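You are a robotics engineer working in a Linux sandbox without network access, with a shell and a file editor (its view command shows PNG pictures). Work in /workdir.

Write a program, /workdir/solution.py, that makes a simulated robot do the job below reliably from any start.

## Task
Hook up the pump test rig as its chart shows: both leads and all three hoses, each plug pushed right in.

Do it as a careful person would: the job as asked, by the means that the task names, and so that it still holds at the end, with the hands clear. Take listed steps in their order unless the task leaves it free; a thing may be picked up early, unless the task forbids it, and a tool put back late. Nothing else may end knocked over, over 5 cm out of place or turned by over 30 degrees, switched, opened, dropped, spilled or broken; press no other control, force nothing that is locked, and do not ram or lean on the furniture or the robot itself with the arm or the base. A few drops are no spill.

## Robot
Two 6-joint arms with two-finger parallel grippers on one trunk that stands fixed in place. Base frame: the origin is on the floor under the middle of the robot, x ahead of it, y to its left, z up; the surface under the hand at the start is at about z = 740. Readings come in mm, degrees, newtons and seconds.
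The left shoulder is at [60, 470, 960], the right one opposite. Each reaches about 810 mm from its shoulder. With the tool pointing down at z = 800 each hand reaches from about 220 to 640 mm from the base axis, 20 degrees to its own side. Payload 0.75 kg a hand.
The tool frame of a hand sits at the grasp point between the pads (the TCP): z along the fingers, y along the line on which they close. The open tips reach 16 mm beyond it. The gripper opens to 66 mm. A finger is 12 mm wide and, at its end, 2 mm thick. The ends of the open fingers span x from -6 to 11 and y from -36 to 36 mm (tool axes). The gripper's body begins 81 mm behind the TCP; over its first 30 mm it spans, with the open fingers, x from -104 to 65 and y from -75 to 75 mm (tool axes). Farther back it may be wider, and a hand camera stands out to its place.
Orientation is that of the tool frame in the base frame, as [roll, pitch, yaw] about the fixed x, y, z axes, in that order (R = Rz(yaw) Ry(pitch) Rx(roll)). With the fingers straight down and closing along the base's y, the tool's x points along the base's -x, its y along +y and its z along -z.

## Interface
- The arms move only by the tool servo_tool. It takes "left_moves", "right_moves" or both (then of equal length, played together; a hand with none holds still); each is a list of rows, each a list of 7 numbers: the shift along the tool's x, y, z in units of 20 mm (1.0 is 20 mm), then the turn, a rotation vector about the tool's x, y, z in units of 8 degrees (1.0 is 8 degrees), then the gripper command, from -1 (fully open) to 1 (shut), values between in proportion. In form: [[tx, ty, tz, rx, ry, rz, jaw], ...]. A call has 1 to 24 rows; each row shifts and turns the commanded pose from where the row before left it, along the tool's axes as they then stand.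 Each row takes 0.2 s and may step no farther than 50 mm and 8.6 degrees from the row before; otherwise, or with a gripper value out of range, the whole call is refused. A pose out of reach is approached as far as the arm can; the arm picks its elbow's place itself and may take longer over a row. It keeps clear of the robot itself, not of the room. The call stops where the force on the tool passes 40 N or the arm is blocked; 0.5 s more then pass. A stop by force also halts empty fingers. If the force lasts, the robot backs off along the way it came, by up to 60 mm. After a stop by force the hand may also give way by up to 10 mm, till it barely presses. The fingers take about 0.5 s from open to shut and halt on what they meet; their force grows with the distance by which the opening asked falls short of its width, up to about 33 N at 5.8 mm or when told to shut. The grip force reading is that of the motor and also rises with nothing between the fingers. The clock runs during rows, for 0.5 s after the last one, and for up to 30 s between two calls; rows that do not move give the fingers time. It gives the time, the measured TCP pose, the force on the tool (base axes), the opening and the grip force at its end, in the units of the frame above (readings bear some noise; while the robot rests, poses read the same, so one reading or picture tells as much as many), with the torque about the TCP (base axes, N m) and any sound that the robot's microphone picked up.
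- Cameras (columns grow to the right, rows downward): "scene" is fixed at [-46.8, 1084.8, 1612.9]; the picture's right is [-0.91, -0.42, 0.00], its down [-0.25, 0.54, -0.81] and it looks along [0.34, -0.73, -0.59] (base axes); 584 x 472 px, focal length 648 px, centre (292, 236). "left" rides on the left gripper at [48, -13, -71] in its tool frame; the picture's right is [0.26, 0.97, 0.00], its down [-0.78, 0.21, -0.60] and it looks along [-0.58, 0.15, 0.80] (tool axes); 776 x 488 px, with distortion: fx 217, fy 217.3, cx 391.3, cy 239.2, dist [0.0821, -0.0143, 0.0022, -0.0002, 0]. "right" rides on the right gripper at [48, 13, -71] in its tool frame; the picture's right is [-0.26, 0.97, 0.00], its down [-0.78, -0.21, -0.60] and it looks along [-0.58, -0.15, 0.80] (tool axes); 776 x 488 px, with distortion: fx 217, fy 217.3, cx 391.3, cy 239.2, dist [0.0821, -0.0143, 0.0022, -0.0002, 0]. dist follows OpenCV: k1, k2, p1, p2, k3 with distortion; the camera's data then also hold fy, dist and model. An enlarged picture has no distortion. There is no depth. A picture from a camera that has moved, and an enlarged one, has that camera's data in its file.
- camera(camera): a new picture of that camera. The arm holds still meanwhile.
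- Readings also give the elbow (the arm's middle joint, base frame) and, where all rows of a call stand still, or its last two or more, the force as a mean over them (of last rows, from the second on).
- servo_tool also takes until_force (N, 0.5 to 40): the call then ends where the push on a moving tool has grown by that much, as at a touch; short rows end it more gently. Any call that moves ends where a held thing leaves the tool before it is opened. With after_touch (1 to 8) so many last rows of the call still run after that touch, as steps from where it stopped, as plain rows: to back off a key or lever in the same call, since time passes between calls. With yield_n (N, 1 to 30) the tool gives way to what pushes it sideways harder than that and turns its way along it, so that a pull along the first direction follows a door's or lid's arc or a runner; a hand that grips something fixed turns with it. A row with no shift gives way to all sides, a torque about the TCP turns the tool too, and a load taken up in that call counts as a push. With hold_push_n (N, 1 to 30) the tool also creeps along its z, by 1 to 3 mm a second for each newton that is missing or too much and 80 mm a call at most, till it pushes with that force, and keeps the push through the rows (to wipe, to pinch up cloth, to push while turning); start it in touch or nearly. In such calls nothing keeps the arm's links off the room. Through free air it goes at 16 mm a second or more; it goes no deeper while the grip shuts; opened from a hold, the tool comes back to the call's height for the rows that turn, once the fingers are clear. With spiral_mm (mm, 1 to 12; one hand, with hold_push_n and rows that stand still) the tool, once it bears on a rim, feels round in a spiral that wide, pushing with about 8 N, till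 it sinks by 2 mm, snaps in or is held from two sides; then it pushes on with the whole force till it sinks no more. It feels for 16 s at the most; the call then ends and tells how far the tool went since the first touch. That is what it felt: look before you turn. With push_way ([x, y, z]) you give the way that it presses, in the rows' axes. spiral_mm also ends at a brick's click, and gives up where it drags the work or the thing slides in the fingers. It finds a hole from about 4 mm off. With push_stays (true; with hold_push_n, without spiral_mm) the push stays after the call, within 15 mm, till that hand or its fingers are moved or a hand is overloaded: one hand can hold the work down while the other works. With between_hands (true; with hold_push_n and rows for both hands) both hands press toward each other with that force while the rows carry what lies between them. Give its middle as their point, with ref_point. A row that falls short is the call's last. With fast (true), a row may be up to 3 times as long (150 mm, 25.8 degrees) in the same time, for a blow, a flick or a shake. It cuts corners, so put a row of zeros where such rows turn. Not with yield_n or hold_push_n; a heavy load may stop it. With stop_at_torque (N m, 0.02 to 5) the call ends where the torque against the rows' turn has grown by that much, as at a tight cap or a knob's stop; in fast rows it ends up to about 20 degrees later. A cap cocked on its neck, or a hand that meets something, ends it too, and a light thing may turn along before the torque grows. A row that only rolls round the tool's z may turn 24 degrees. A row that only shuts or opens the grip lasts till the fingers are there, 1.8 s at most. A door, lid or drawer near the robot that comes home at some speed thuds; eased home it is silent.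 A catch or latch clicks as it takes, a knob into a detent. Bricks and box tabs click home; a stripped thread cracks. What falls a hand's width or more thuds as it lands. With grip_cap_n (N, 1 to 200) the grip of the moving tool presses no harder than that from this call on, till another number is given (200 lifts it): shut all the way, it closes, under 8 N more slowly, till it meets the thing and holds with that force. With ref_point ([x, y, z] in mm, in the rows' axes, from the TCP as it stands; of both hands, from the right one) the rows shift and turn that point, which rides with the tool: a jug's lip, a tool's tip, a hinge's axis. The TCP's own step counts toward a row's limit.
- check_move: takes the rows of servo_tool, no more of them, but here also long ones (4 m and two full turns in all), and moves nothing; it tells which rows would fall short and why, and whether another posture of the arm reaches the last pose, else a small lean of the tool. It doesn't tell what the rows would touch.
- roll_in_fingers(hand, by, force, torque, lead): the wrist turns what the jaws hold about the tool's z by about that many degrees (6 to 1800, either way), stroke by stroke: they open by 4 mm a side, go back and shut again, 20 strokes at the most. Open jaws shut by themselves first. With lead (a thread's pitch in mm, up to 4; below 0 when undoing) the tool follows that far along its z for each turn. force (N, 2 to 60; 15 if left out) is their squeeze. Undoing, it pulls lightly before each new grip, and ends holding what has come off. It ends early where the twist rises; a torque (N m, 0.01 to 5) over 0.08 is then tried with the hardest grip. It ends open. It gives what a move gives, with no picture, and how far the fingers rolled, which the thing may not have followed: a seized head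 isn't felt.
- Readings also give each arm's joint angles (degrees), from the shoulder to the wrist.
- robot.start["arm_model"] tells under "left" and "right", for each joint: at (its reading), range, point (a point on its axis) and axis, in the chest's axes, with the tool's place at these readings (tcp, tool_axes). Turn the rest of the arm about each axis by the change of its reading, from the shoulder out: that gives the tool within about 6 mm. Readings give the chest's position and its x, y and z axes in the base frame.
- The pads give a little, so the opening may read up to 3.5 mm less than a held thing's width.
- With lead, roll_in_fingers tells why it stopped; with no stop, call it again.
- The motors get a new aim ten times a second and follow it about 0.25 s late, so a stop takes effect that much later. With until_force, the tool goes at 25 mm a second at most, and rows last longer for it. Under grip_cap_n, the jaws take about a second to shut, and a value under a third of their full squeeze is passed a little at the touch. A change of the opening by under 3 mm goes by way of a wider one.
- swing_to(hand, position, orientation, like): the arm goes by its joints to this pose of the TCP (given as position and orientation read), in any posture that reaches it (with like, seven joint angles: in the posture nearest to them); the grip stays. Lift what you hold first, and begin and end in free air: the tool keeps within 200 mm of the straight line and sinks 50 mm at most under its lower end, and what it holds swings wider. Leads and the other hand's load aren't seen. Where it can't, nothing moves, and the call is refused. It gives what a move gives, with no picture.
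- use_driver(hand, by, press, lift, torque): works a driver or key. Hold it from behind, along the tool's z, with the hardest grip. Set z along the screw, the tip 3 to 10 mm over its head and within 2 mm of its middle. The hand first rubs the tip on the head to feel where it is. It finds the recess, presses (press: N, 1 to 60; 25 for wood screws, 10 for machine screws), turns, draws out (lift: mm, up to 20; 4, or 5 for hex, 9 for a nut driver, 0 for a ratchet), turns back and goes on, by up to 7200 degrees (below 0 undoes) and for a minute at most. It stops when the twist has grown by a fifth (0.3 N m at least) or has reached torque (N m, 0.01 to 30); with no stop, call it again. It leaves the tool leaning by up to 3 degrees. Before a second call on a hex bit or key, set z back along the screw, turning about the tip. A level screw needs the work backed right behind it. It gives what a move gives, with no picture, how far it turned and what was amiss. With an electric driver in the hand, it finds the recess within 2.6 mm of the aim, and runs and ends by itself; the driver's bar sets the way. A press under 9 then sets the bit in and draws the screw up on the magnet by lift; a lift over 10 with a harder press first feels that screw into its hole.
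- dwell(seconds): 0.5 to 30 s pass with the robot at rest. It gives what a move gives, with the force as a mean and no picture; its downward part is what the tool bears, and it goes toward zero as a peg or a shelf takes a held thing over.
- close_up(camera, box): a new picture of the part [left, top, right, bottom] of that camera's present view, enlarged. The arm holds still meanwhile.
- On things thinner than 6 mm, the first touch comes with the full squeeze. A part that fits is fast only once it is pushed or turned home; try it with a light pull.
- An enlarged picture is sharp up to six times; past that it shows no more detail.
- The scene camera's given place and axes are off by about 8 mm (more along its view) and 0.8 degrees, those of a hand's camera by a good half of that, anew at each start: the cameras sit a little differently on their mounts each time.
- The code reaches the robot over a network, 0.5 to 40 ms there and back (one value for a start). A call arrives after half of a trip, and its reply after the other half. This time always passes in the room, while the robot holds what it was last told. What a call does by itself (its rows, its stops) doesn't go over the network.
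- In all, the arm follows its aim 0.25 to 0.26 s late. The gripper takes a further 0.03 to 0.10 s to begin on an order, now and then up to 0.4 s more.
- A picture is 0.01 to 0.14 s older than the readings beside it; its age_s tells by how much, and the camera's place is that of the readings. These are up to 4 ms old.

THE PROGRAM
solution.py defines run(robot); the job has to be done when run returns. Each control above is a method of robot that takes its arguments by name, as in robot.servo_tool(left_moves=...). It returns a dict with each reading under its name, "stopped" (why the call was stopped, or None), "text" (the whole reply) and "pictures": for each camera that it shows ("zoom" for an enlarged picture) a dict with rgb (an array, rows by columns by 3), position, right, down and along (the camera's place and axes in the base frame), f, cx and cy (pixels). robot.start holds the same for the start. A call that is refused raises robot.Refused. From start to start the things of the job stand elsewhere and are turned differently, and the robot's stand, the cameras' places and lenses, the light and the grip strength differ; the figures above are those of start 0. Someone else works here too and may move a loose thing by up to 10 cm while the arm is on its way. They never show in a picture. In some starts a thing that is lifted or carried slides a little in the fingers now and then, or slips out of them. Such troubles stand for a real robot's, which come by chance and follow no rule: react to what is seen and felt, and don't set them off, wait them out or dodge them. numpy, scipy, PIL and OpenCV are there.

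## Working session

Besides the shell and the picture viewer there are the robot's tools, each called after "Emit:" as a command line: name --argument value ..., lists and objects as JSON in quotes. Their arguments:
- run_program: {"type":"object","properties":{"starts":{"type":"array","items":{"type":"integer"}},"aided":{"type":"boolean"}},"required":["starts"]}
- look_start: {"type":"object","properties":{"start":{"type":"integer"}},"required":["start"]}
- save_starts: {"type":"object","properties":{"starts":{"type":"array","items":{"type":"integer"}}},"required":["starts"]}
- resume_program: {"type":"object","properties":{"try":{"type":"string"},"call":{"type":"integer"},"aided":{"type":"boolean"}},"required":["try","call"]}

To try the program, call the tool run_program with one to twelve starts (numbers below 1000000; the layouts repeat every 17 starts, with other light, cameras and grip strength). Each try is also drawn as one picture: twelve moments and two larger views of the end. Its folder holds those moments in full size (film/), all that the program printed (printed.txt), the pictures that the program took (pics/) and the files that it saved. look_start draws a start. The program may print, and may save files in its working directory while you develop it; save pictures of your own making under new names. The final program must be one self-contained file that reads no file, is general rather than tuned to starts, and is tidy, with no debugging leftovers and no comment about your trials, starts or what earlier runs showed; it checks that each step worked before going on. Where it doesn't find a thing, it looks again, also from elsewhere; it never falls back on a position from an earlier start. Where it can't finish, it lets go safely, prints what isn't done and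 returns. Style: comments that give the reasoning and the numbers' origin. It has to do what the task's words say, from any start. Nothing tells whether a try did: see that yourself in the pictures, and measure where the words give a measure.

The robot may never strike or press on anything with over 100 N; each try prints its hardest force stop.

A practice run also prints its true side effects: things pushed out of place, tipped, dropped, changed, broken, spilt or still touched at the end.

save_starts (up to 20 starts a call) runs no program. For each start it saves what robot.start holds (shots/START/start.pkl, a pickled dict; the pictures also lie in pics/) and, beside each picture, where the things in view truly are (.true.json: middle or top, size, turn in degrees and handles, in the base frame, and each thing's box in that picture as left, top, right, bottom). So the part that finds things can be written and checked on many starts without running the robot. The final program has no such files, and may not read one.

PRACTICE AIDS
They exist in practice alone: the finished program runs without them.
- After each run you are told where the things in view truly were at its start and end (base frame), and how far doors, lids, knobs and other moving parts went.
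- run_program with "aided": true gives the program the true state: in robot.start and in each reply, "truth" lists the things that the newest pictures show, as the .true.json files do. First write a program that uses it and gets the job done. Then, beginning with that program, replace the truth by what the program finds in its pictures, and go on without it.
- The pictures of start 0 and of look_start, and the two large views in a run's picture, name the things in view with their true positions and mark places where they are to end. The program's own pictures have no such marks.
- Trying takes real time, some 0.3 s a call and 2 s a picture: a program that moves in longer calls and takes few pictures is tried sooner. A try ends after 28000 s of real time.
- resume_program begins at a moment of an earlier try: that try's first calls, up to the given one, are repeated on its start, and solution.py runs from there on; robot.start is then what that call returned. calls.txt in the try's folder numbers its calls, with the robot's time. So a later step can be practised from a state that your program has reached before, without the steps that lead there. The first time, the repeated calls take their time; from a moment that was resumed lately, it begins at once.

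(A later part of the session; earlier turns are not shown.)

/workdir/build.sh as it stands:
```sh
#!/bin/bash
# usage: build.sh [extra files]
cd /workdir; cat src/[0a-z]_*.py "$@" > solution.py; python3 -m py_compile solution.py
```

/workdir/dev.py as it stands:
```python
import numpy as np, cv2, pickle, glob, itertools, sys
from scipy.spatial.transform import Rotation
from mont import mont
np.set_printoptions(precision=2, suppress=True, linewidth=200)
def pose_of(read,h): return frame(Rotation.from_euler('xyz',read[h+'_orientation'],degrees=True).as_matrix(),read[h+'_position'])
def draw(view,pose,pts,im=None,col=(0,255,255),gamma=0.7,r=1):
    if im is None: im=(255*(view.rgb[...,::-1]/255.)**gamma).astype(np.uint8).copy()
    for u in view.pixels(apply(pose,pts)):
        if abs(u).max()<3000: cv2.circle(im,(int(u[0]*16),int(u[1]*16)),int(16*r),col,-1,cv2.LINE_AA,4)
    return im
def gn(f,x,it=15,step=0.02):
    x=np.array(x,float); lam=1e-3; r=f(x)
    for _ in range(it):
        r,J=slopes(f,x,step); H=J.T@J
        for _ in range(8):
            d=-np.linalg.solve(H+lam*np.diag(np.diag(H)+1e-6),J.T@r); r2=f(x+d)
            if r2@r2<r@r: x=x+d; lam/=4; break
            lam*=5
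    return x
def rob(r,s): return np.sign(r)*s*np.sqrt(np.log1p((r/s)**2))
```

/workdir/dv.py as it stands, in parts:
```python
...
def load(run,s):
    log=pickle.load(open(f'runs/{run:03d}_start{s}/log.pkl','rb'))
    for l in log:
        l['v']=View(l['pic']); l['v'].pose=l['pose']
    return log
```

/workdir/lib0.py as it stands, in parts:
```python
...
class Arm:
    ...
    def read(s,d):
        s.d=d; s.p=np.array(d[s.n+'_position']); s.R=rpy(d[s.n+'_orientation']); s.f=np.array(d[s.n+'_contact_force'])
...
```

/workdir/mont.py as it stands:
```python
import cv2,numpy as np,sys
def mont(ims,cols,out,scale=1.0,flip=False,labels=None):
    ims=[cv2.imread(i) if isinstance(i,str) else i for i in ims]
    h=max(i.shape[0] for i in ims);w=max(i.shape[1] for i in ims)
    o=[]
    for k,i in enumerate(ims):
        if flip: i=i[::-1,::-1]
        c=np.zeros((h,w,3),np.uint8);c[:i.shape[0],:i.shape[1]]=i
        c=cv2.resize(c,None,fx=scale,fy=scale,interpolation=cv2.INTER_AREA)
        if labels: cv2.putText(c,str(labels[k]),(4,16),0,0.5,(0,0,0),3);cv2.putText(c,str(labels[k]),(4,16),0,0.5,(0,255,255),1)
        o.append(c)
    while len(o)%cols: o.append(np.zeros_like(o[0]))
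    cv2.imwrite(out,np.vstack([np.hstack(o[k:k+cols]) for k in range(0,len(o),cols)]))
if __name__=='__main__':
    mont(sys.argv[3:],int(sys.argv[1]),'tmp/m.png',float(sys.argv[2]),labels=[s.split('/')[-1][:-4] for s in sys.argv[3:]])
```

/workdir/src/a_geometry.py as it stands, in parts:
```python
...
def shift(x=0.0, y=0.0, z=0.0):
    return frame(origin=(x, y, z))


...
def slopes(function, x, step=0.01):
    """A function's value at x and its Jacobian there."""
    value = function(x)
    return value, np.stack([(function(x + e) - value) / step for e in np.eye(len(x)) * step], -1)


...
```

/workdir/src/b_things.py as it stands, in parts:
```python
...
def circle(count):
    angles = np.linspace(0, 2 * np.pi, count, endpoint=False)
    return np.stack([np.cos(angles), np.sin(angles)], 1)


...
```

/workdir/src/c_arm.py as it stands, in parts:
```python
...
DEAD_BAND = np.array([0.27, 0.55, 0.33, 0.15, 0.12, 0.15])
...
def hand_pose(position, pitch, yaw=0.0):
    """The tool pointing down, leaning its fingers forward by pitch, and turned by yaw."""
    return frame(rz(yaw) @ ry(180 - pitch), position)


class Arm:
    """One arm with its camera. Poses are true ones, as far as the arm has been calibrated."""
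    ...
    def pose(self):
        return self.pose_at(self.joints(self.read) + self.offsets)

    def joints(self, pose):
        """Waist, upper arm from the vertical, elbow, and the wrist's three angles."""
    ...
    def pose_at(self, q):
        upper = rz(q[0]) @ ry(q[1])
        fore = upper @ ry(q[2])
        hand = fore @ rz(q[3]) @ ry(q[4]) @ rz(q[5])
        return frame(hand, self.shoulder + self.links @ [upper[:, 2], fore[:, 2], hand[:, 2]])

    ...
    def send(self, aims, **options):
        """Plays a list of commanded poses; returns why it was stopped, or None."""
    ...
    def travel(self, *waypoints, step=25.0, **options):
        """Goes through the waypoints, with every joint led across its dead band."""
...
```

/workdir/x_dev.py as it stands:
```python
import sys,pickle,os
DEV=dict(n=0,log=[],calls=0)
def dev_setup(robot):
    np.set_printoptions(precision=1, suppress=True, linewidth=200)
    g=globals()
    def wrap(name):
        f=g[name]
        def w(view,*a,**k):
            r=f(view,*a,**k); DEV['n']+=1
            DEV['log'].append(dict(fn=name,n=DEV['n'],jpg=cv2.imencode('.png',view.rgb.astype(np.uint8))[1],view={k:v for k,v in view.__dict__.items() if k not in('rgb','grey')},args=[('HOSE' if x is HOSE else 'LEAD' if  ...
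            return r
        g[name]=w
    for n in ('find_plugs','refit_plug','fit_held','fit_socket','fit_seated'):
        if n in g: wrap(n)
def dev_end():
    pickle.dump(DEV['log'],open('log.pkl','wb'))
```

```bash
cd /workdir && cat > t1.py <<'E'
exec(open('dev.py').read())
log=pickle.load(open('runs/010_start1/log.pkl','rb')); ims=[]
for h in('right','left'):
    for j in range(6):
        D=np.array([(l[2][j],l[3][j]) for l in log if l[0]==h and l[1]!='big' and j in l[1]])
        im=np.full((300,300,3),255,np.uint8); sc=[150,90,130,180,180,180][j]
        for g in np.arange(-1.5,1.6,.25): cv2.line(im,(int(150+g*sc),0),(int(150+g*sc),300),(225,)*3); cv2.line(im,(0,int(150-g*sc)),(300,int(150-g*sc)),(225,)*3)
        P=(np.c_[150+D[:,0]*sc,150-D[:,1]*sc]*16).astype(np.int32); cv2.polylines(im,[P],False,(200,0,0),1,cv2.LINE_AA,4)
        for p in P: cv2.circle(im,tuple(map(int,p)),24,(0,0,255),-1,cv2.LINE_AA,4)
        ims.append(im)
    for l in log:
        if l[0]==h and l[1]=='big': print(h,l[2][0].round(1),l[2]-l[3],l[4])
mont(ims,6,'tmp/m.png')
E
python3 t1.py
```

```text
right 1.5 [ 0.08  0.67  0.18 -0.09  0.07  0.19] [0.  0.3 1.4]
right 3.0 [ 0.17  0.7  -0.1  -0.2   0.41  0.11] [-0.1 -0.8  1.2]
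right 3.3 [ 0.37  0.43  0.18 -0.28  0.04  0.45] [-0.5 -1.   0.5]
right 3.6 [ 0.3   0.73  0.11 -0.2   0.2   0.36] [0.9 0.6 0.7]
right 2.0 [-0.15 -0.83 -1.18 -0.38  0.3  -0.64] [ 0.  -0.2 -2.8]
right 0.5 [-0.07 -0.89 -1.12 -0.24  0.33 -0.25] [ 0.4  0.9 -1.9]
right 0.0 [-0.12 -0.9  -0.83 -0.69  0.14  0.1 ] [-0.1  0.1 -1.7]
right -0.3 [-0.33 -1.14 -0.63 -0.65 -0.19 -0.2 ] [ 0.3  0.8 -2.5]
right -0.6 [-0.18 -1.11 -0.68 -0.87 -0.12  0.22] [ 0.4 -0.3 -2.4]
right 1.0 [ 0.09  0.56  0.02 -0.06  0.21  0.07] [1.2 0.6 0.7]
right -0.5 [-0.19 -0.92 -0.86 -0.77  0.01 -0.19] [-0.6  0.8 -2.4]
right 0.0 [ 0.27 -0.41 -0.3  -0.28  0.41 -0.02] [0.9 1.3 0.3]
left 1.5 [ 0.1   0.4   0.38  0.86  0.21 -0.42] [ 0.4 -0.1  1.9]
left 3.0 [ 0.16  0.34  0.6   0.84 -0.07 -0.51] [-0.8 -0.6  1. ]
left 3.3 [ 0.28  0.5   0.14  0.56  0.41 -0.23] [-0.5 -1.   2.1]
left 3.6 [ 0.18  0.55  0.28  0.78  0.23 -0.37] [-0.3  0.1  0.3]
left 2.0 [-0.48 -0.62 -0.52  0.41 -0.06 -1.  ] [ 0.4  1.5 -1.6]
left 0.5 [-0.35 -0.51 -0.56  0.37 -0.24 -0.81] [ 0.6 -0.6 -2.2]
left 0.0 [-0.45 -0.64 -0.47  0.63 -0.16 -1.07] [ 0.3  0.6 -1.4]
left -0.3 [-0.44 -0.72 -0.5   0.39 -0.09 -0.91] [-0.2  0.2 -2. ]
left -0.6 [-0.36 -0.61 -0.57  0.36 -0.18 -0.89] [-0.5 -0.6 -1.6]
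left 1.0 [0.24 0.61 0.2  0.64 0.16 0.01] [-0.6  0.2  1. ]
left -0.5 [-0.43 -0.61 -0.61  0.26 -0.17 -0.65] [ 0.5 -0.2 -1.2]
left 0.0 [ 0.11 -0.08 -0.08  0.59  0.04 -0.48] [-0.2  0.6 -0.3]
```

View /workdir/tmp/m.png

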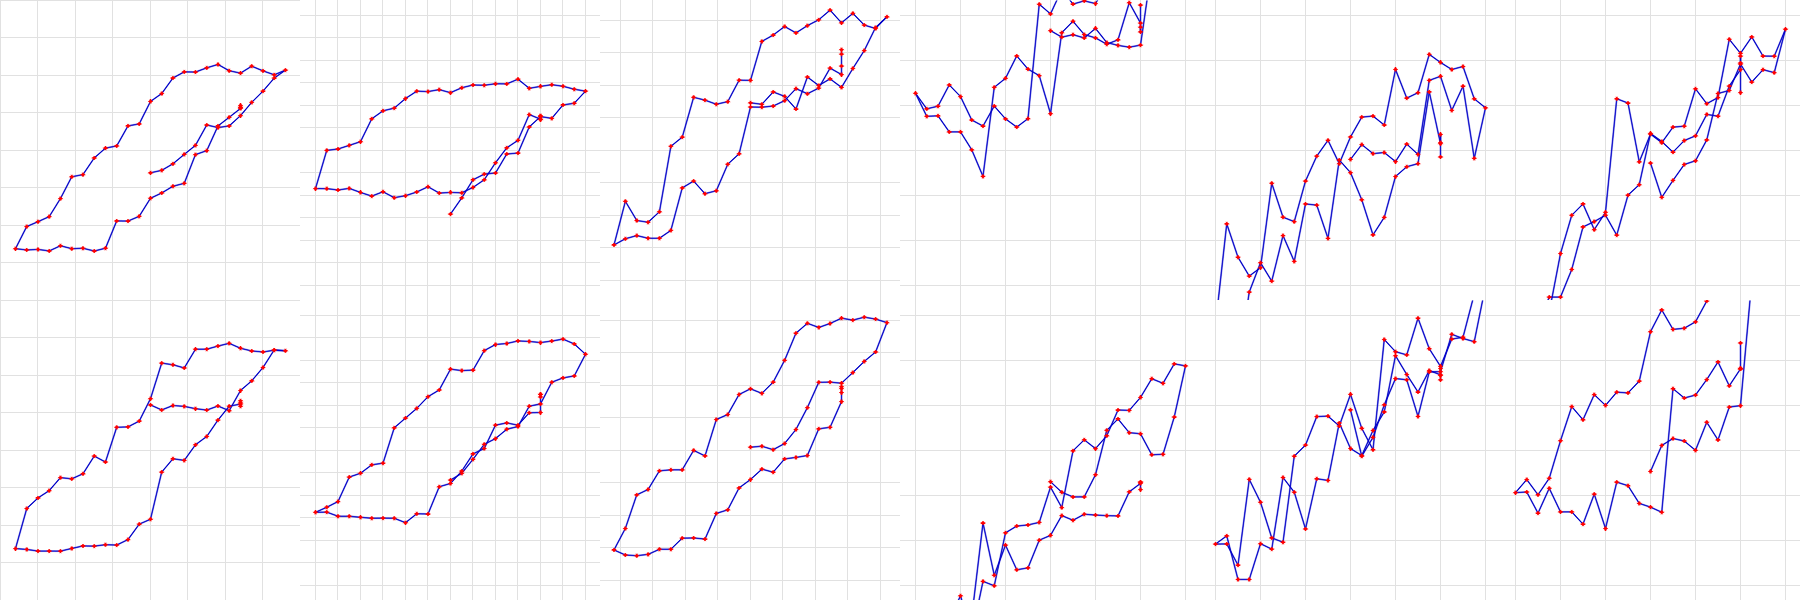

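```bash
cd /workdir && cat > x_fr.py <<'E'
def run(robot):
    L=Arm(robot,'left');R=Arm(robot,'right'); log=[]; rng=np.random.default_rng(1)
    for a in (R,L): a.travel(hand_pose([330,480*a.side,1000],0))
    for a,P,pitch in ((R,[540,-90,960],35),(R,[450,-330,960],30),(L,[500,450,960],15),(L,[500,120,960],30)):
      for trial in range(4):
        G=hand_pose(P+rng.normal(0,8,3),pitch)
        for mode in 'BCD':
            a.travel(shift(-30,0,40)@G,shift(-24,4*a.side,-7)@G); tr=[]
            def rec(): tr.append((a.pose[:3,3]-G[:3,3],a.joints(a.read),a.reply[a.name+'_joint angles'],a.joints(a.aim)))
            a.travel(shift(-13,0,0)@G,step=5); rec()
            nom=a.joints(shift(-13,0,0)@G)
            for x in (-11,-9,-7,-5,-3,-1,1.5):
                T=shift(x,0,0)@G; e=T[:3,3]-a.pose[:3,3]; q=a.joints(a.aim); new=a.joints(T); ff=new-nom; nom=new
                J=slopes(lambda y:a.pose_at(y)[:3,3],new)[1]
                if mode=='B':
                    d=np.r_[np.linalg.solve(J[:,:3],np.array([2,0.7*e[1],0.7*e[2]])-J[:,3:]@ff[3:]),ff[3:]]
                    a.send([a.pose_at(q+d/2),a.pose_at(q+d)])
                else:
                    g=0.8 if mode=='C' else 1.0
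                    d=np.r_[np.linalg.solve(J[:,:3],np.array([0.5*(2+e[0]),g*e[1],g*e[2]])-J[:,3:]@ff[3:]),ff[3:]]
                    s=np.clip(a.slack+(3 if mode=='C' else 1.5)*d,-DEAD_BAND,DEAD_BAND); d=d+s-a.slack; a.slack=s
                    a.send([a.pose_at(q+d/2),a.pose_at(q+d)])
                rec()
            log.append((a.name,P,mode,tr))
      a.travel(hand_pose([330,480*a.side,1000],0))
    pickle.dump(log,open('log.pkl','wb'))
E
./build.sh x_dev.py x_fr.py
cat > t1.py <<'E'
exec(open('dev.py').read())
import sys
for s in sys.argv[2:]:
  log=pickle.load(open(f'runs/{sys.argv[1]}_start{s}/log.pkl','rb'))
  for P in dict.fromkeys(tuple(l[1]) for l in log):
    for m in sorted({l[2] for l in log}):
        E=np.array([[t[0] for t in l[3]] for l in log if l[2]==m and tuple(l[1])==P]); print(P,m,np.sqrt((E[:,:,1:]**2).sum(2).mean(0)),np.linalg.norm(E[:,-2:,1:],axis=2).max().round(1),E[:,-1,0].mean().round(1))
for t in log[0][3]+log[-1][3]: print(t[0],t[1],t[2],t[3]-t[1])
E
```

```text
(no output)
```

Emit:
run_program --starts '[1,4]' --aided true

```text
start 1: the program ran to its end; ended at 471 s after 438 calls; force stops 0; side effects: none; picture: runs/011_start1/film.png
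truly, at the start (base frame, mm): red lead middle [358.0, 455.0, 743.0]; red power plug middle [482.0, 451.0, 748.0], turned -108.0 degrees; red power plug middle [460.0, 384.0, 748.0], turned -108.0 degrees; black lead middle [353.0, 198.0, 743.0]; black power plug middle [434.0, 292.0, 748.0], turned -57.0 degrees; black power plug middle [472.0, 233.0, 748.0], turned -57.0 degrees; blue hose middle [397.0, 92.0, 744.0]; blue hose plug middle [508.0, 151.0, 748.0], turned -78.0 degrees; blue hose plug middle [522.0, 83.0, 748.0], turned -78.0 degrees; yellow hose middle [314.0, -34.0, 744.0]; yellow hose plug middle [439.0, -32.0, 748.0], turned -105.0 degrees; yellow hose plug middle [420.0, -100.0, 748.0], turned -105.0 degrees; green hose middle [333.0, -191.0, 744.0]; green hose plug middle [455.0, -163.0, 748.0], turned -93.0 degrees; green hose plug middle [451.0, -233.0, 748.0], turned -93.0 degrees; cell pack middle [370.0, -355.0, 748.0], turned 0.0 degrees
truly, at the end (base frame, mm): red lead middle [358.0, 455.0, 743.0]; red power plug middle [482.0, 451.0, 748.0], turned -108.0 degrees; red power plug middle [460.0, 384.0, 748.0], turned -108.0 degrees; black lead middle [353.0, 198.0, 743.0]; black power plug middle [434.0, 292.0, 748.0], turned -57.0 degrees; black power plug middle [472.0, 233.0, 748.0], turned -57.0 degrees; blue hose middle [397.0, 92.0, 744.0]; blue hose plug middle [508.0, 151.0, 748.0], turned -78.0 degrees; blue hose plug middle [522.0, 83.0, 748.0], turned -78.0 degrees; yellow hose middle [314.0, -34.0, 744.0]; yellow hose plug middle [439.0, -32.0, 748.0], turned -105.0 degrees; yellow hose plug middle [420.0, -100.0, 748.0], turned -105.0 degrees; green hose middle [333.0, -191.0, 744.0]; green hose plug middle [455.0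, -163.0, 748.0], turned -93.0 degrees; green hose plug middle [451.0, -233.0, 748.0], turned -93.0 degrees; brown spares box right front ear middle [330.0, -521.0, 741.0], turned to -0.0 degrees (shut 90.0, open 0.0)
truly, parts that move: brown spares box right front ear turns from 90 (shut) to 0 (open) degrees: -0 at the start, -0 to -0 on the way, -0 at the end

start 4: the program ran to its end; ended at 467 s after 438 calls; force stops 0; side effects: none; picture: runs/011_start4/film.png
truly, at the start (base frame, mm): red lead middle [274.0, 368.0, 744.0]; red power plug middle [381.0, 441.0, 748.0], turned -67.0 degrees; red power plug middle [391.0, 371.0, 748.0], turned -72.0 degrees; black lead middle [317.0, 285.0, 743.0]; black power plug middle [438.0, 304.0, 748.0], turned -96.0 degrees; black power plug middle [430.0, 234.0, 748.0], turned -98.0 degrees; blue hose middle [327.0, 182.0, 744.0]; blue hose plug middle [446.0, 138.0, 748.0], turned -128.0 degrees; blue hose plug middle [402.0, 84.0, 748.0], turned -128.0 degrees; yellow hose middle [294.0, -46.0, 744.0]; yellow hose plug middle [399.0, 23.0, 748.0], turned -72.0 degrees; yellow hose plug middle [420.0, -43.0, 748.0], turned -72.0 degrees; green hose middle [299.0, -246.0, 744.0]; green hose plug middle [379.0, -150.0, 748.0], turned -56.0 degrees; green hose plug middle [418.0, -208.0, 748.0], turned -56.0 degrees; cell pack middle [320.0, -355.0, 748.0], turned 0.0 degrees
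truly, at the end (base frame, mm): red lead middle [274.0, 368.0, 744.0]; red power plug middle [381.0, 441.0, 748.0], turned -67.0 degrees; red power plug middle [391.0, 371.0, 748.0], turned -72.0 degrees; black lead middle [317.0, 285.0, 743.0]; black power plug middle [438.0, 304.0, 748.0], turned -96.0 degrees; black power plug middle [430.0, 234.0, 748.0], turned -98.0 degrees; blue hose middle [327.0, 182.0, 744.0]; blue hose plug middle [446.0, 138.0, 748.0], turned -128.0 degrees; blue hose plug middle [402.0, 84.0, 748.0], turned -128.0 degrees; yellow hose middle [294.0, -46.0, 744.0]; yellow hose plug middle [399.0, 23.0, 748.0], turned -72.0 degrees; yellow hose plug middle [420.0, -43.0, 748.0], turned -72.0 degrees; green hose middle [299.0, -246.0, 744.0]; green hose plug middle [379.0, -150.0, 748.0], turned -56.0 degrees; green hose plug middle [418.0, -208.0, 748.0], turned -56.0 degrees; brown spares box wall top middle [395.0, -486.0, 741.0], turned to -0.0 degrees (shut 90.0, open 0.0)
truly, parts that move: brown spares box right front ear turns from 90 (shut) to 0 (open) degrees: -0 at the start, -0 to -0 on the way, -0 at the end; brown spares box wall top turns from 90 (shut) to 0 (open) degrees: -0 at the start, -0 to -0 on the way, -0 at the end
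```

```bash
cd /workdir && python3 t1.py 011 1 4
```

```text
(540, -90, 960) B [3.24 1.87 0.64 0.79 0.64 0.87 0.8  1.03] 1.6 0.1
(540, -90, 960) C [3.05 0.99 0.57 0.45 1.11 1.2  0.67 1.17] 2.2 1.4
(540, -90, 960) D [3.57 0.5  0.33 0.69 0.6  0.8  0.62 0.89] 1.5 1.1
(450, -330, 960) B [2.85 0.94 0.56 0.79 0.43 0.35 0.7  0.59] 0.9 -1.5
(450, -330, 960) C [3.12 1.22 0.5  0.63 0.8  0.93 0.77 0.8 ] 1.4 1.1
(450, -330, 960) D [2.91 1.03 0.87 0.69 0.53 0.43 0.91 0.62] 1.6 1.5
(500, 450, 960) B [2.06 0.74 0.34 0.45 0.66 0.85 1.11 1.11] 1.6 -0.4
(500, 450, 960) C [2.81 0.61 0.7  0.42 0.65 0.64 0.74 0.54] 1.0 1.4
(500, 450, 960) D [2.34 0.54 0.63 0.79 1.15 0.83 0.74 0.92] 1.7 1.0
(500, 120, 960) B [1.93 0.59 0.42 0.39 0.44 0.45 0.4  0.42] 0.6 -0.0
(500, 120, 960) C [2.07 0.92 0.59 0.48 0.59 0.45 0.67 0.49] 1.0 1.3
(500, 120, 960) D [2.26 0.76 0.41 0.63 0.57 0.74 0.53 0.4 ] 0.7 1.4
(540, -90, 960) B [2.78 1.09 0.98 0.88 0.83 0.81 1.25 0.55] 1.6 0.1
(540, -90, 960) C [3.33 1.2  0.96 1.22 0.83 0.94 0.87 0.97] 1.2 1.1
(540, -90, 960) D [3.74 0.98 1.24 1.06 0.93 1.27 1.3  0.93] 1.8 1.1
(450, -330, 960) B [3.1  2.04 1.13 0.86 0.96 0.81 0.68 0.79] 1.0 -0.6
(450, -330, 960) C [3.38 1.28 1.02 0.86 0.93 0.91 1.27 0.72] 2.1 1.2
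(450, -330, 960) D [3.03 1.15 0.94 0.82 0.98 1.14 1.29 0.96] 1.7 1.0
(500, 450, 960) B [2.98 1.21 0.95 1.02 1.17 1.28 1.17 0.95] 1.6 -1.6
(500, 450, 960) C [4.82 2.33 1.38 1.06 1.11 0.77 0.76 0.89] 1.6 1.1
(500, 450, 960) D [4.02 2.11 1.62 1.39 1.52 1.36 0.63 0.81] 1.1 0.7
(500, 120, 960) B [4.46 2.73 0.87 0.69 0.73 0.64 0.86 0.73] 1.3 -0.7
(500, 120, 960) C [4.74 1.25 0.98 1.02 1.01 0.72 0.74 0.89] 1.2 1.3
(500, 120, 960) D [3.08 1.36 0.77 0.57 1.33 0.7  1.36 0.8 ] 2.3 1.1
[-14.46  -2.57  -1.44] [ 47.3   47.56  50.3  -28.82  60.39  57.01] [47.3, 36.4, 0.0, 61.4, -28.7, 60.5, 56.9] [-0.23  0.9  -1.37 -0.24  0.41 -0.42]
[-12.56  -0.57  -0.64] [ 47.29  48.18  49.06 -28.62  60.89  56.72] [47.3, 36.9, 0.0, 60.3, -28.6, 60.9, 56.6] [-0.26  0.73 -1.05 -0.31  0.05 -0.43]
[-10.26   0.73  -0.94] [ 47.18  48.67  48.29 -28.5   60.9   56.38] [47.2, 37.4, 0.0, 59.5, -28.4, 60.9, 56.2] [-0.29  0.58 -0.95 -0.3   0.19 -0.39]
[-8.66 -0.07  0.06] [ 47.    48.76  47.92 -28.36  61.05  56.04] [47.0, 37.6, 0.0, 59.1, -28.3, 61.1, 55.9] [-0.29  0.71 -1.1  -0.31  0.2  -0.36]
[-6.06 -0.07  0.56] [ 46.78  49.17  47.11 -28.15  61.27  55.68] [46.8, 38.0, 0.0, 58.3, -28.1, 61.3, 55.6] [-0.23  0.66 -0.92 -0.4   0.14 -0.29]
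[-5.06 -0.97  0.16] [ 46.63  49.19  47.15 -28.11  61.15  55.56] [46.6, 38.0, 0.0, 58.3, -28.0, 61.3, 55.5] [-0.24  1.03 -1.6  -0.31  0.43 -0.49]
[-2.16  1.33  0.06] [ 46.58  50.14  45.48 -27.9   61.76  55.12] [46.6, 39.0, 0.0, 56.6, -27.8, 61.8, 55.0] [-0.29  0.53 -0.7  -0.38 -0.   -0.35]
[1.04 0.33 0.16] [ 46.22  50.53  44.71 -27.55  61.93  54.42] [46.2, 39.3, 0.0, 56.0, -27.6, 62.0, 54.4] [-0.15  0.42 -0.45 -0.58  0.05 -0.04]
[-12.26   0.62  -3.95] [-46.79  38.54  65.71  25.78  57.56 -57.41] [46.8, 27.3, 0.0, 77.0, -25.7, 57.6, 57.3] [ 0.45 -0.3   0.38 -0.3  -0.65  0.23]
[-10.66   0.52  -1.05] [-46.57  38.56  65.07  25.32  57.92 -56.75] [46.5, 27.3, 0.0, 76.3, -25.2, 57.9, 56.7] [ 0.34 -0.64  0.55  0.06 -0.92 -0.15]
[-8.16  0.72 -0.55] [-46.32  38.75  64.7   25.19  57.8  -56.49] [46.3, 27.6, 0.0, 75.8, -25.2, 57.9, 56.4] [ 0.22 -0.44  0.42  0.08 -0.72 -0.14]
[-7.76  0.32  0.35] [-46.32  38.82  64.4   25.13  58.   -56.38] [46.3, 27.6, 0.0, 75.7, -25.1, 58.0, 56.3] [ 0.3  -0.27  0.22  0.03 -0.83  0.01]
[-4.86 -0.78 -0.25] [-46.18  39.44  63.49  25.04  58.25 -56.18] [46.2, 28.1, 0.0, 74.8, -25.0, 58.2, 56.1] [ 0.34 -0.5   0.55  0.02 -0.98  0.09]
[-3.56  0.32 -0.85] [-45.96  39.46  63.56  24.96  58.03 -55.91] [46.0, 28.3, 0.0, 74.6, -24.9, 58.2, 55.8] [ 0.34 -0.35  0.14 -0.01 -0.66  0.09]
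[ 0.04 -2.18  0.85] [-45.85  39.92  62.61  24.92  57.88 -55.61] [45.8, 28.7, 0.0, 73.8, -24.8, 57.9, 55.5] [ 0.4  -0.55  0.52 -0.07 -0.41  0.06]
[ 2.04 -0.08  0.75] [-45.53  39.93  62.61  24.85  57.78 -55.55] [45.5, 28.7, 0.0, 73.8, -24.8, 57.9, 55.5] [ 0.38 -0.42  0.39 -0.14 -0.17  0.34]
```

```bash
cd /workdir && ls && cat build.sh && cat src/0_head.py src/a_geometry.py
```

```text
__pycache__
ba1.py
ba2.py
build.sh
dev.py
dv.py
e1.py
e2.py
e3.py
e4.py
e5.py
fm.py
fm2.py
geo.py
ja.py
kin.py
lib0.py
mont.py
pics
pm.py
rf.py
runs
sc1.py
sc2.py
shots
solution.py
src
start0
t1.py
t2.py
tmp
x_dev.py
x_fr.py
x_ins.py
x_survey.py
#!/bin/bash
# usage: build.sh [extra files]
cd /workdir; cat src/[0a-z]_*.py "$@" > solution.py; python3 -m py_compile solution.py
import itertools

import cv2
import numpy as np
from scipy.spatial.transform import Rotation

# ------------------------------------------------------------------------------- geometry

def rot(vector):
    """Rotation matrix of a rotation vector in degrees."""
    return cv2.Rodrigues(np.radians(np.asarray(vector, float)))[0]


def rotvec(matrix):
    return Rotation.from_matrix(matrix).as_rotvec(degrees=True)


def rx(angle):
    return rot([angle, 0, 0])


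def ry(angle):
    return rot([0, angle, 0])


def rz(angle):
    return rot([0, 0, angle])


def frame(axes=np.eye(3), origin=(0, 0, 0)):
    pose = np.eye(4)
    pose[:3, :3], pose[:3, 3] = axes, origin
    return pose


def shift(x=0.0, y=0.0, z=0.0):
    return frame(origin=(x, y, z))


def nudge(six):
    """The pose of a shift (mm) followed by a rotation vector (degrees)."""
    return frame(rot(six[3:]), six[:3])


def six_of(pose):
    return np.r_[pose[:3, 3], rotvec(pose[:3, :3])]


def inv(pose):
    return frame(pose[:3, :3].T, -pose[:3, :3].T @ pose[:3, 3])


def apply(pose, points):
    return np.asarray(points, float) @ pose[:3, :3].T + pose[:3, 3]


def unit(vectors):
    return vectors / (np.linalg.norm(vectors, axis=-1, keepdims=True) + 1e-12)


def heading(pose):
    return np.degrees(np.arctan2(pose[1, 0], pose[0, 0]))


def slopes(function, x, step=0.01):
    """A function's value at x and its Jacobian there."""
    value = function(x)
    return value, np.stack([(function(x + e) - value) / step for e in np.eye(len(x)) * step], -1)


class View:
    """One picture with its lens.

    given is the camera's pose as the robot reads it; pose is the same once it is corrected.
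    """

    def __init__(self, picture):
        self.rgb = picture["rgb"].astype(np.float32)
        self.grey = self.rgb.mean(2)
        self.size = np.array(self.grey.shape[::-1])
        self.focal = np.array([picture["f"], picture.get("fy", picture["f"])])
        self.centre = np.array([picture["cx"], picture["cy"]])
        self.dist = np.array(picture.get("dist", np.zeros(5)), float)
        axes = np.stack([picture["right"], picture["down"], picture["along"]], 1)
        self.given = frame(Rotation.from_matrix(axes).as_matrix(), picture["position"])
        self.pose = self.given

    def see(self, points):
        """Where points, given in the base frame, appear."""
        return self.pixels(apply(inv(self.pose), points))

    def pixels(self, points):
        """Where points, given in the camera's axes, appear."""
        depth = np.maximum(points[..., 2], 1.0)
        x, y = points[..., 0] / depth, points[..., 1] / depth
        r2 = np.minimum(x * x + y * y, 5.0)  # the lens polynomial folds back beyond this
        k1, k2, p1, p2, k3 = self.dist
        gain = 1 + r2 * (k1 + r2 * (k2 + r2 * k3))
        return self.centre + self.focal * np.stack(
            [x * gain + 2 * p1 * x * y + p2 * (r2 + 2 * x * x),
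             y * gain + 2 * p2 * x * y + p1 * (r2 + 2 * y * y)], -1)

    def rays(self, pixels):
        """Unit directions, in the camera's axes, along which pixels look."""
        pixels = np.asarray(pixels, float)
        rays = np.ones(pixels.shape[:-1] + (3,))
        rays[..., :2] = (pixels - self.centre) / self.focal
        for _ in range(15):
            rays[..., :2] += 0.8 * (pixels - self.pixels(rays)) / self.focal
        return unit(rays)

    def shows(self, pixels, margin=2):
        return np.all((pixels > margin) & (pixels < self.size - 1 - margin), axis=-1)


def sample(image, pixels):
    """Interpolated image values at pixel positions of any shape."""
    grid = np.asarray(pixels, np.float32).reshape(len(pixels), -1, 2)
    values = cv2.remap(image, grid, None, cv2.INTER_LINEAR, borderMode=cv2.BORDER_REPLICATE)
    return values.reshape(np.shape(pixels)[:-1] + image.shape[2:])


def hull_of(pixels):
    return cv2.convexHull(pixels.astype(np.float32), returnPoints=False)[:, 0]


def outside_by(polygon_points, pixels):
    """How far pixels lie outside the convex hull of other pixels (below 0: inside)."""
    corners = polygon_points[hull_of(polygon_points)]
    normals = unit(np.roll(corners, -1, 0) - corners)[:, ::-1] * [1, -1]
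    return (pixels @ normals.T - (corners * normals).sum(1)).max(-1)


def outline(view, pose, solid, count):
    """Points evenly spread round a convex solid's silhouette, with their outward normals."""
    pixels = view.pixels(apply(pose, solid))
    first = hull_of(pixels)
    second = np.roll(first, -1)
    sides = pixels[second] - pixels[first]
    lengths = np.linalg.norm(sides, axis=1)
    ends = np.cumsum(lengths)
    at = (np.arange(count) + 0.5) / count * ends[-1]
    side = np.searchsorted(ends, at)
    share = (1 - (ends[side] - at) / lengths[side])[:, None]
    points = solid[first[side]] * (1 - share) + solid[second[side]] * share
    return points, unit(sides[side])[:, ::-1] * [1, -1]


def find_edges(image, pixels, normals, reach, signed=True):
    """For each point, the offset along its normal to where the image falls most, and the fall."""
    offsets = np.linspace(-1.25 * reach, 1.25 * reach, 41)
    across = np.linspace(-1, 1, 3) * max(1.0, reach / 6)
    spots = (pixels[:, None, None] + offsets[:, None, None] * normals[:, None, None]
             + across[:, None] * (normals[:, ::-1] * [1, -1])[:, None, None])
    profile = sample(image, spots).mean(2)
    gap = int(np.clip(round(1.0 / (offsets[1] - offsets[0])), 2, 6))
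    fall = profile[:, :-2 * gap] - profile[:, 2 * gap:]
    fall = np.maximum(fall, 0) if signed else np.abs(fall)
    offsets = offsets[gap:-gap]
    # The square root lets a fair edge near the expected place beat a strong one far from it.
    best = (np.sqrt(fall) * np.exp(-0.7 * (offsets / reach) ** 2)).argmax(1)
    near = np.abs(np.arange(len(offsets)) - best[:, None]) <= gap + 1
    peak = (fall * near).max(1)
    weight = np.maximum(fall - 0.6 * peak[:, None], 0) * near + 1e-9
    return (weight * offsets).sum(1) / weight.sum(1), peak


def fit_pose(view, image, expected, spread, marks, reaches, start=None, contrast=8.0, signed=True):
    """Moves a model till its edges lie on the picture's.

    expected is the model's likely pose in the camera's axes and spread its uncertainty along
    and about the model's own axes; marks(pose) gives the visible edge points and normals.
    The search narrows through the given reaches (px). Returns the pose, and the share of the
    points that have a clear edge where the model puts them.
    """
    x = np.zeros(6) if start is None else six_of(inv(expected) @ start)
    stiffness = np.diag(1 / np.square(spread, dtype=float))
    support = 0.0
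    for reach in reaches:
        points, normals = marks(expected @ nudge(x))
        pixels = view.pixels(apply(expected @ nudge(x), points))
        seen = view.shows(pixels)
        if seen.sum() < 8:
            return expected @ nudge(x), 0.0
        points, normals, pixels = points[seen], normals[seen], pixels[seen]
        offset, fall = find_edges(image, pixels, normals, reach, signed)
        clear = np.minimum(fall / contrast, 1) ** 2
        _, jacobian = slopes(
            lambda y: (view.pixels(apply(expected @ nudge(y), points)) * normals).sum(1), x)
        move = np.zeros(6)
        for scale in reach * np.array([0.7, 0.5, 0.35, 0.3, 0.3]):
            # Neighbouring points err together, so all of them count as twenty measurements.
            weight = clear / (1 + ((offset - jacobian @ move) / scale) ** 2) ** 2
            weighted = jacobian.T * weight * 20 / len(points) / scale ** 2
            move = np.linalg.solve(weighted @ jacobian + stiffness,
                                   weighted @ offset - stiffness @ x)
        x = x + move
        support = np.mean(clear * (np.abs(offset - jacobian @ move) < 0.4 * reach))
    return expected @ nudge(x), support


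def best_matches(view, image, poses, marks, reach, contrast=8.0, keep=1, blur=None):
    """Slides the outline of each pose over the picture; returns the poses that fit best."""
    blur = max(1.0, blur or reach / 20)
    smooth = cv2.GaussianBlur(image, (0, 0), blur)
    gradient = np.dstack(np.gradient(smooth)[::-1]) * 2.5 * blur / contrast
    steps = np.arange(-reach, reach + 1, max(1.0, blur))
    slides = np.stack(np.meshgrid(steps, steps), -1).reshape(-1, 2)
    found = []
    for pose in poses:
        points, normals = marks(pose)
        if len(points) < 8:
            continue
        points = apply(pose, points)
        local = sample(gradient, view.pixels(points)[:, None] + slides)
        fall = -(local * normals[:, None]).sum(2)
        size = np.linalg.norm(local, axis=2)
        # Edges count by how well they line up, not by strength, so clutter can't outvote.
        score = (np.maximum(fall, 0) ** 3 / (size ** 3 + 0.5)).mean(0)
        middle = points.mean(0)
        ray = view.rays(view.pixels(middle) + slides[score.argmax()])
        found.append((score.max(), shift(*(ray * np.linalg.norm(middle) - middle)) @ pose))
    return [pose for _, pose in sorted(found, key=lambda item: -item[0])[:keep]]
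```

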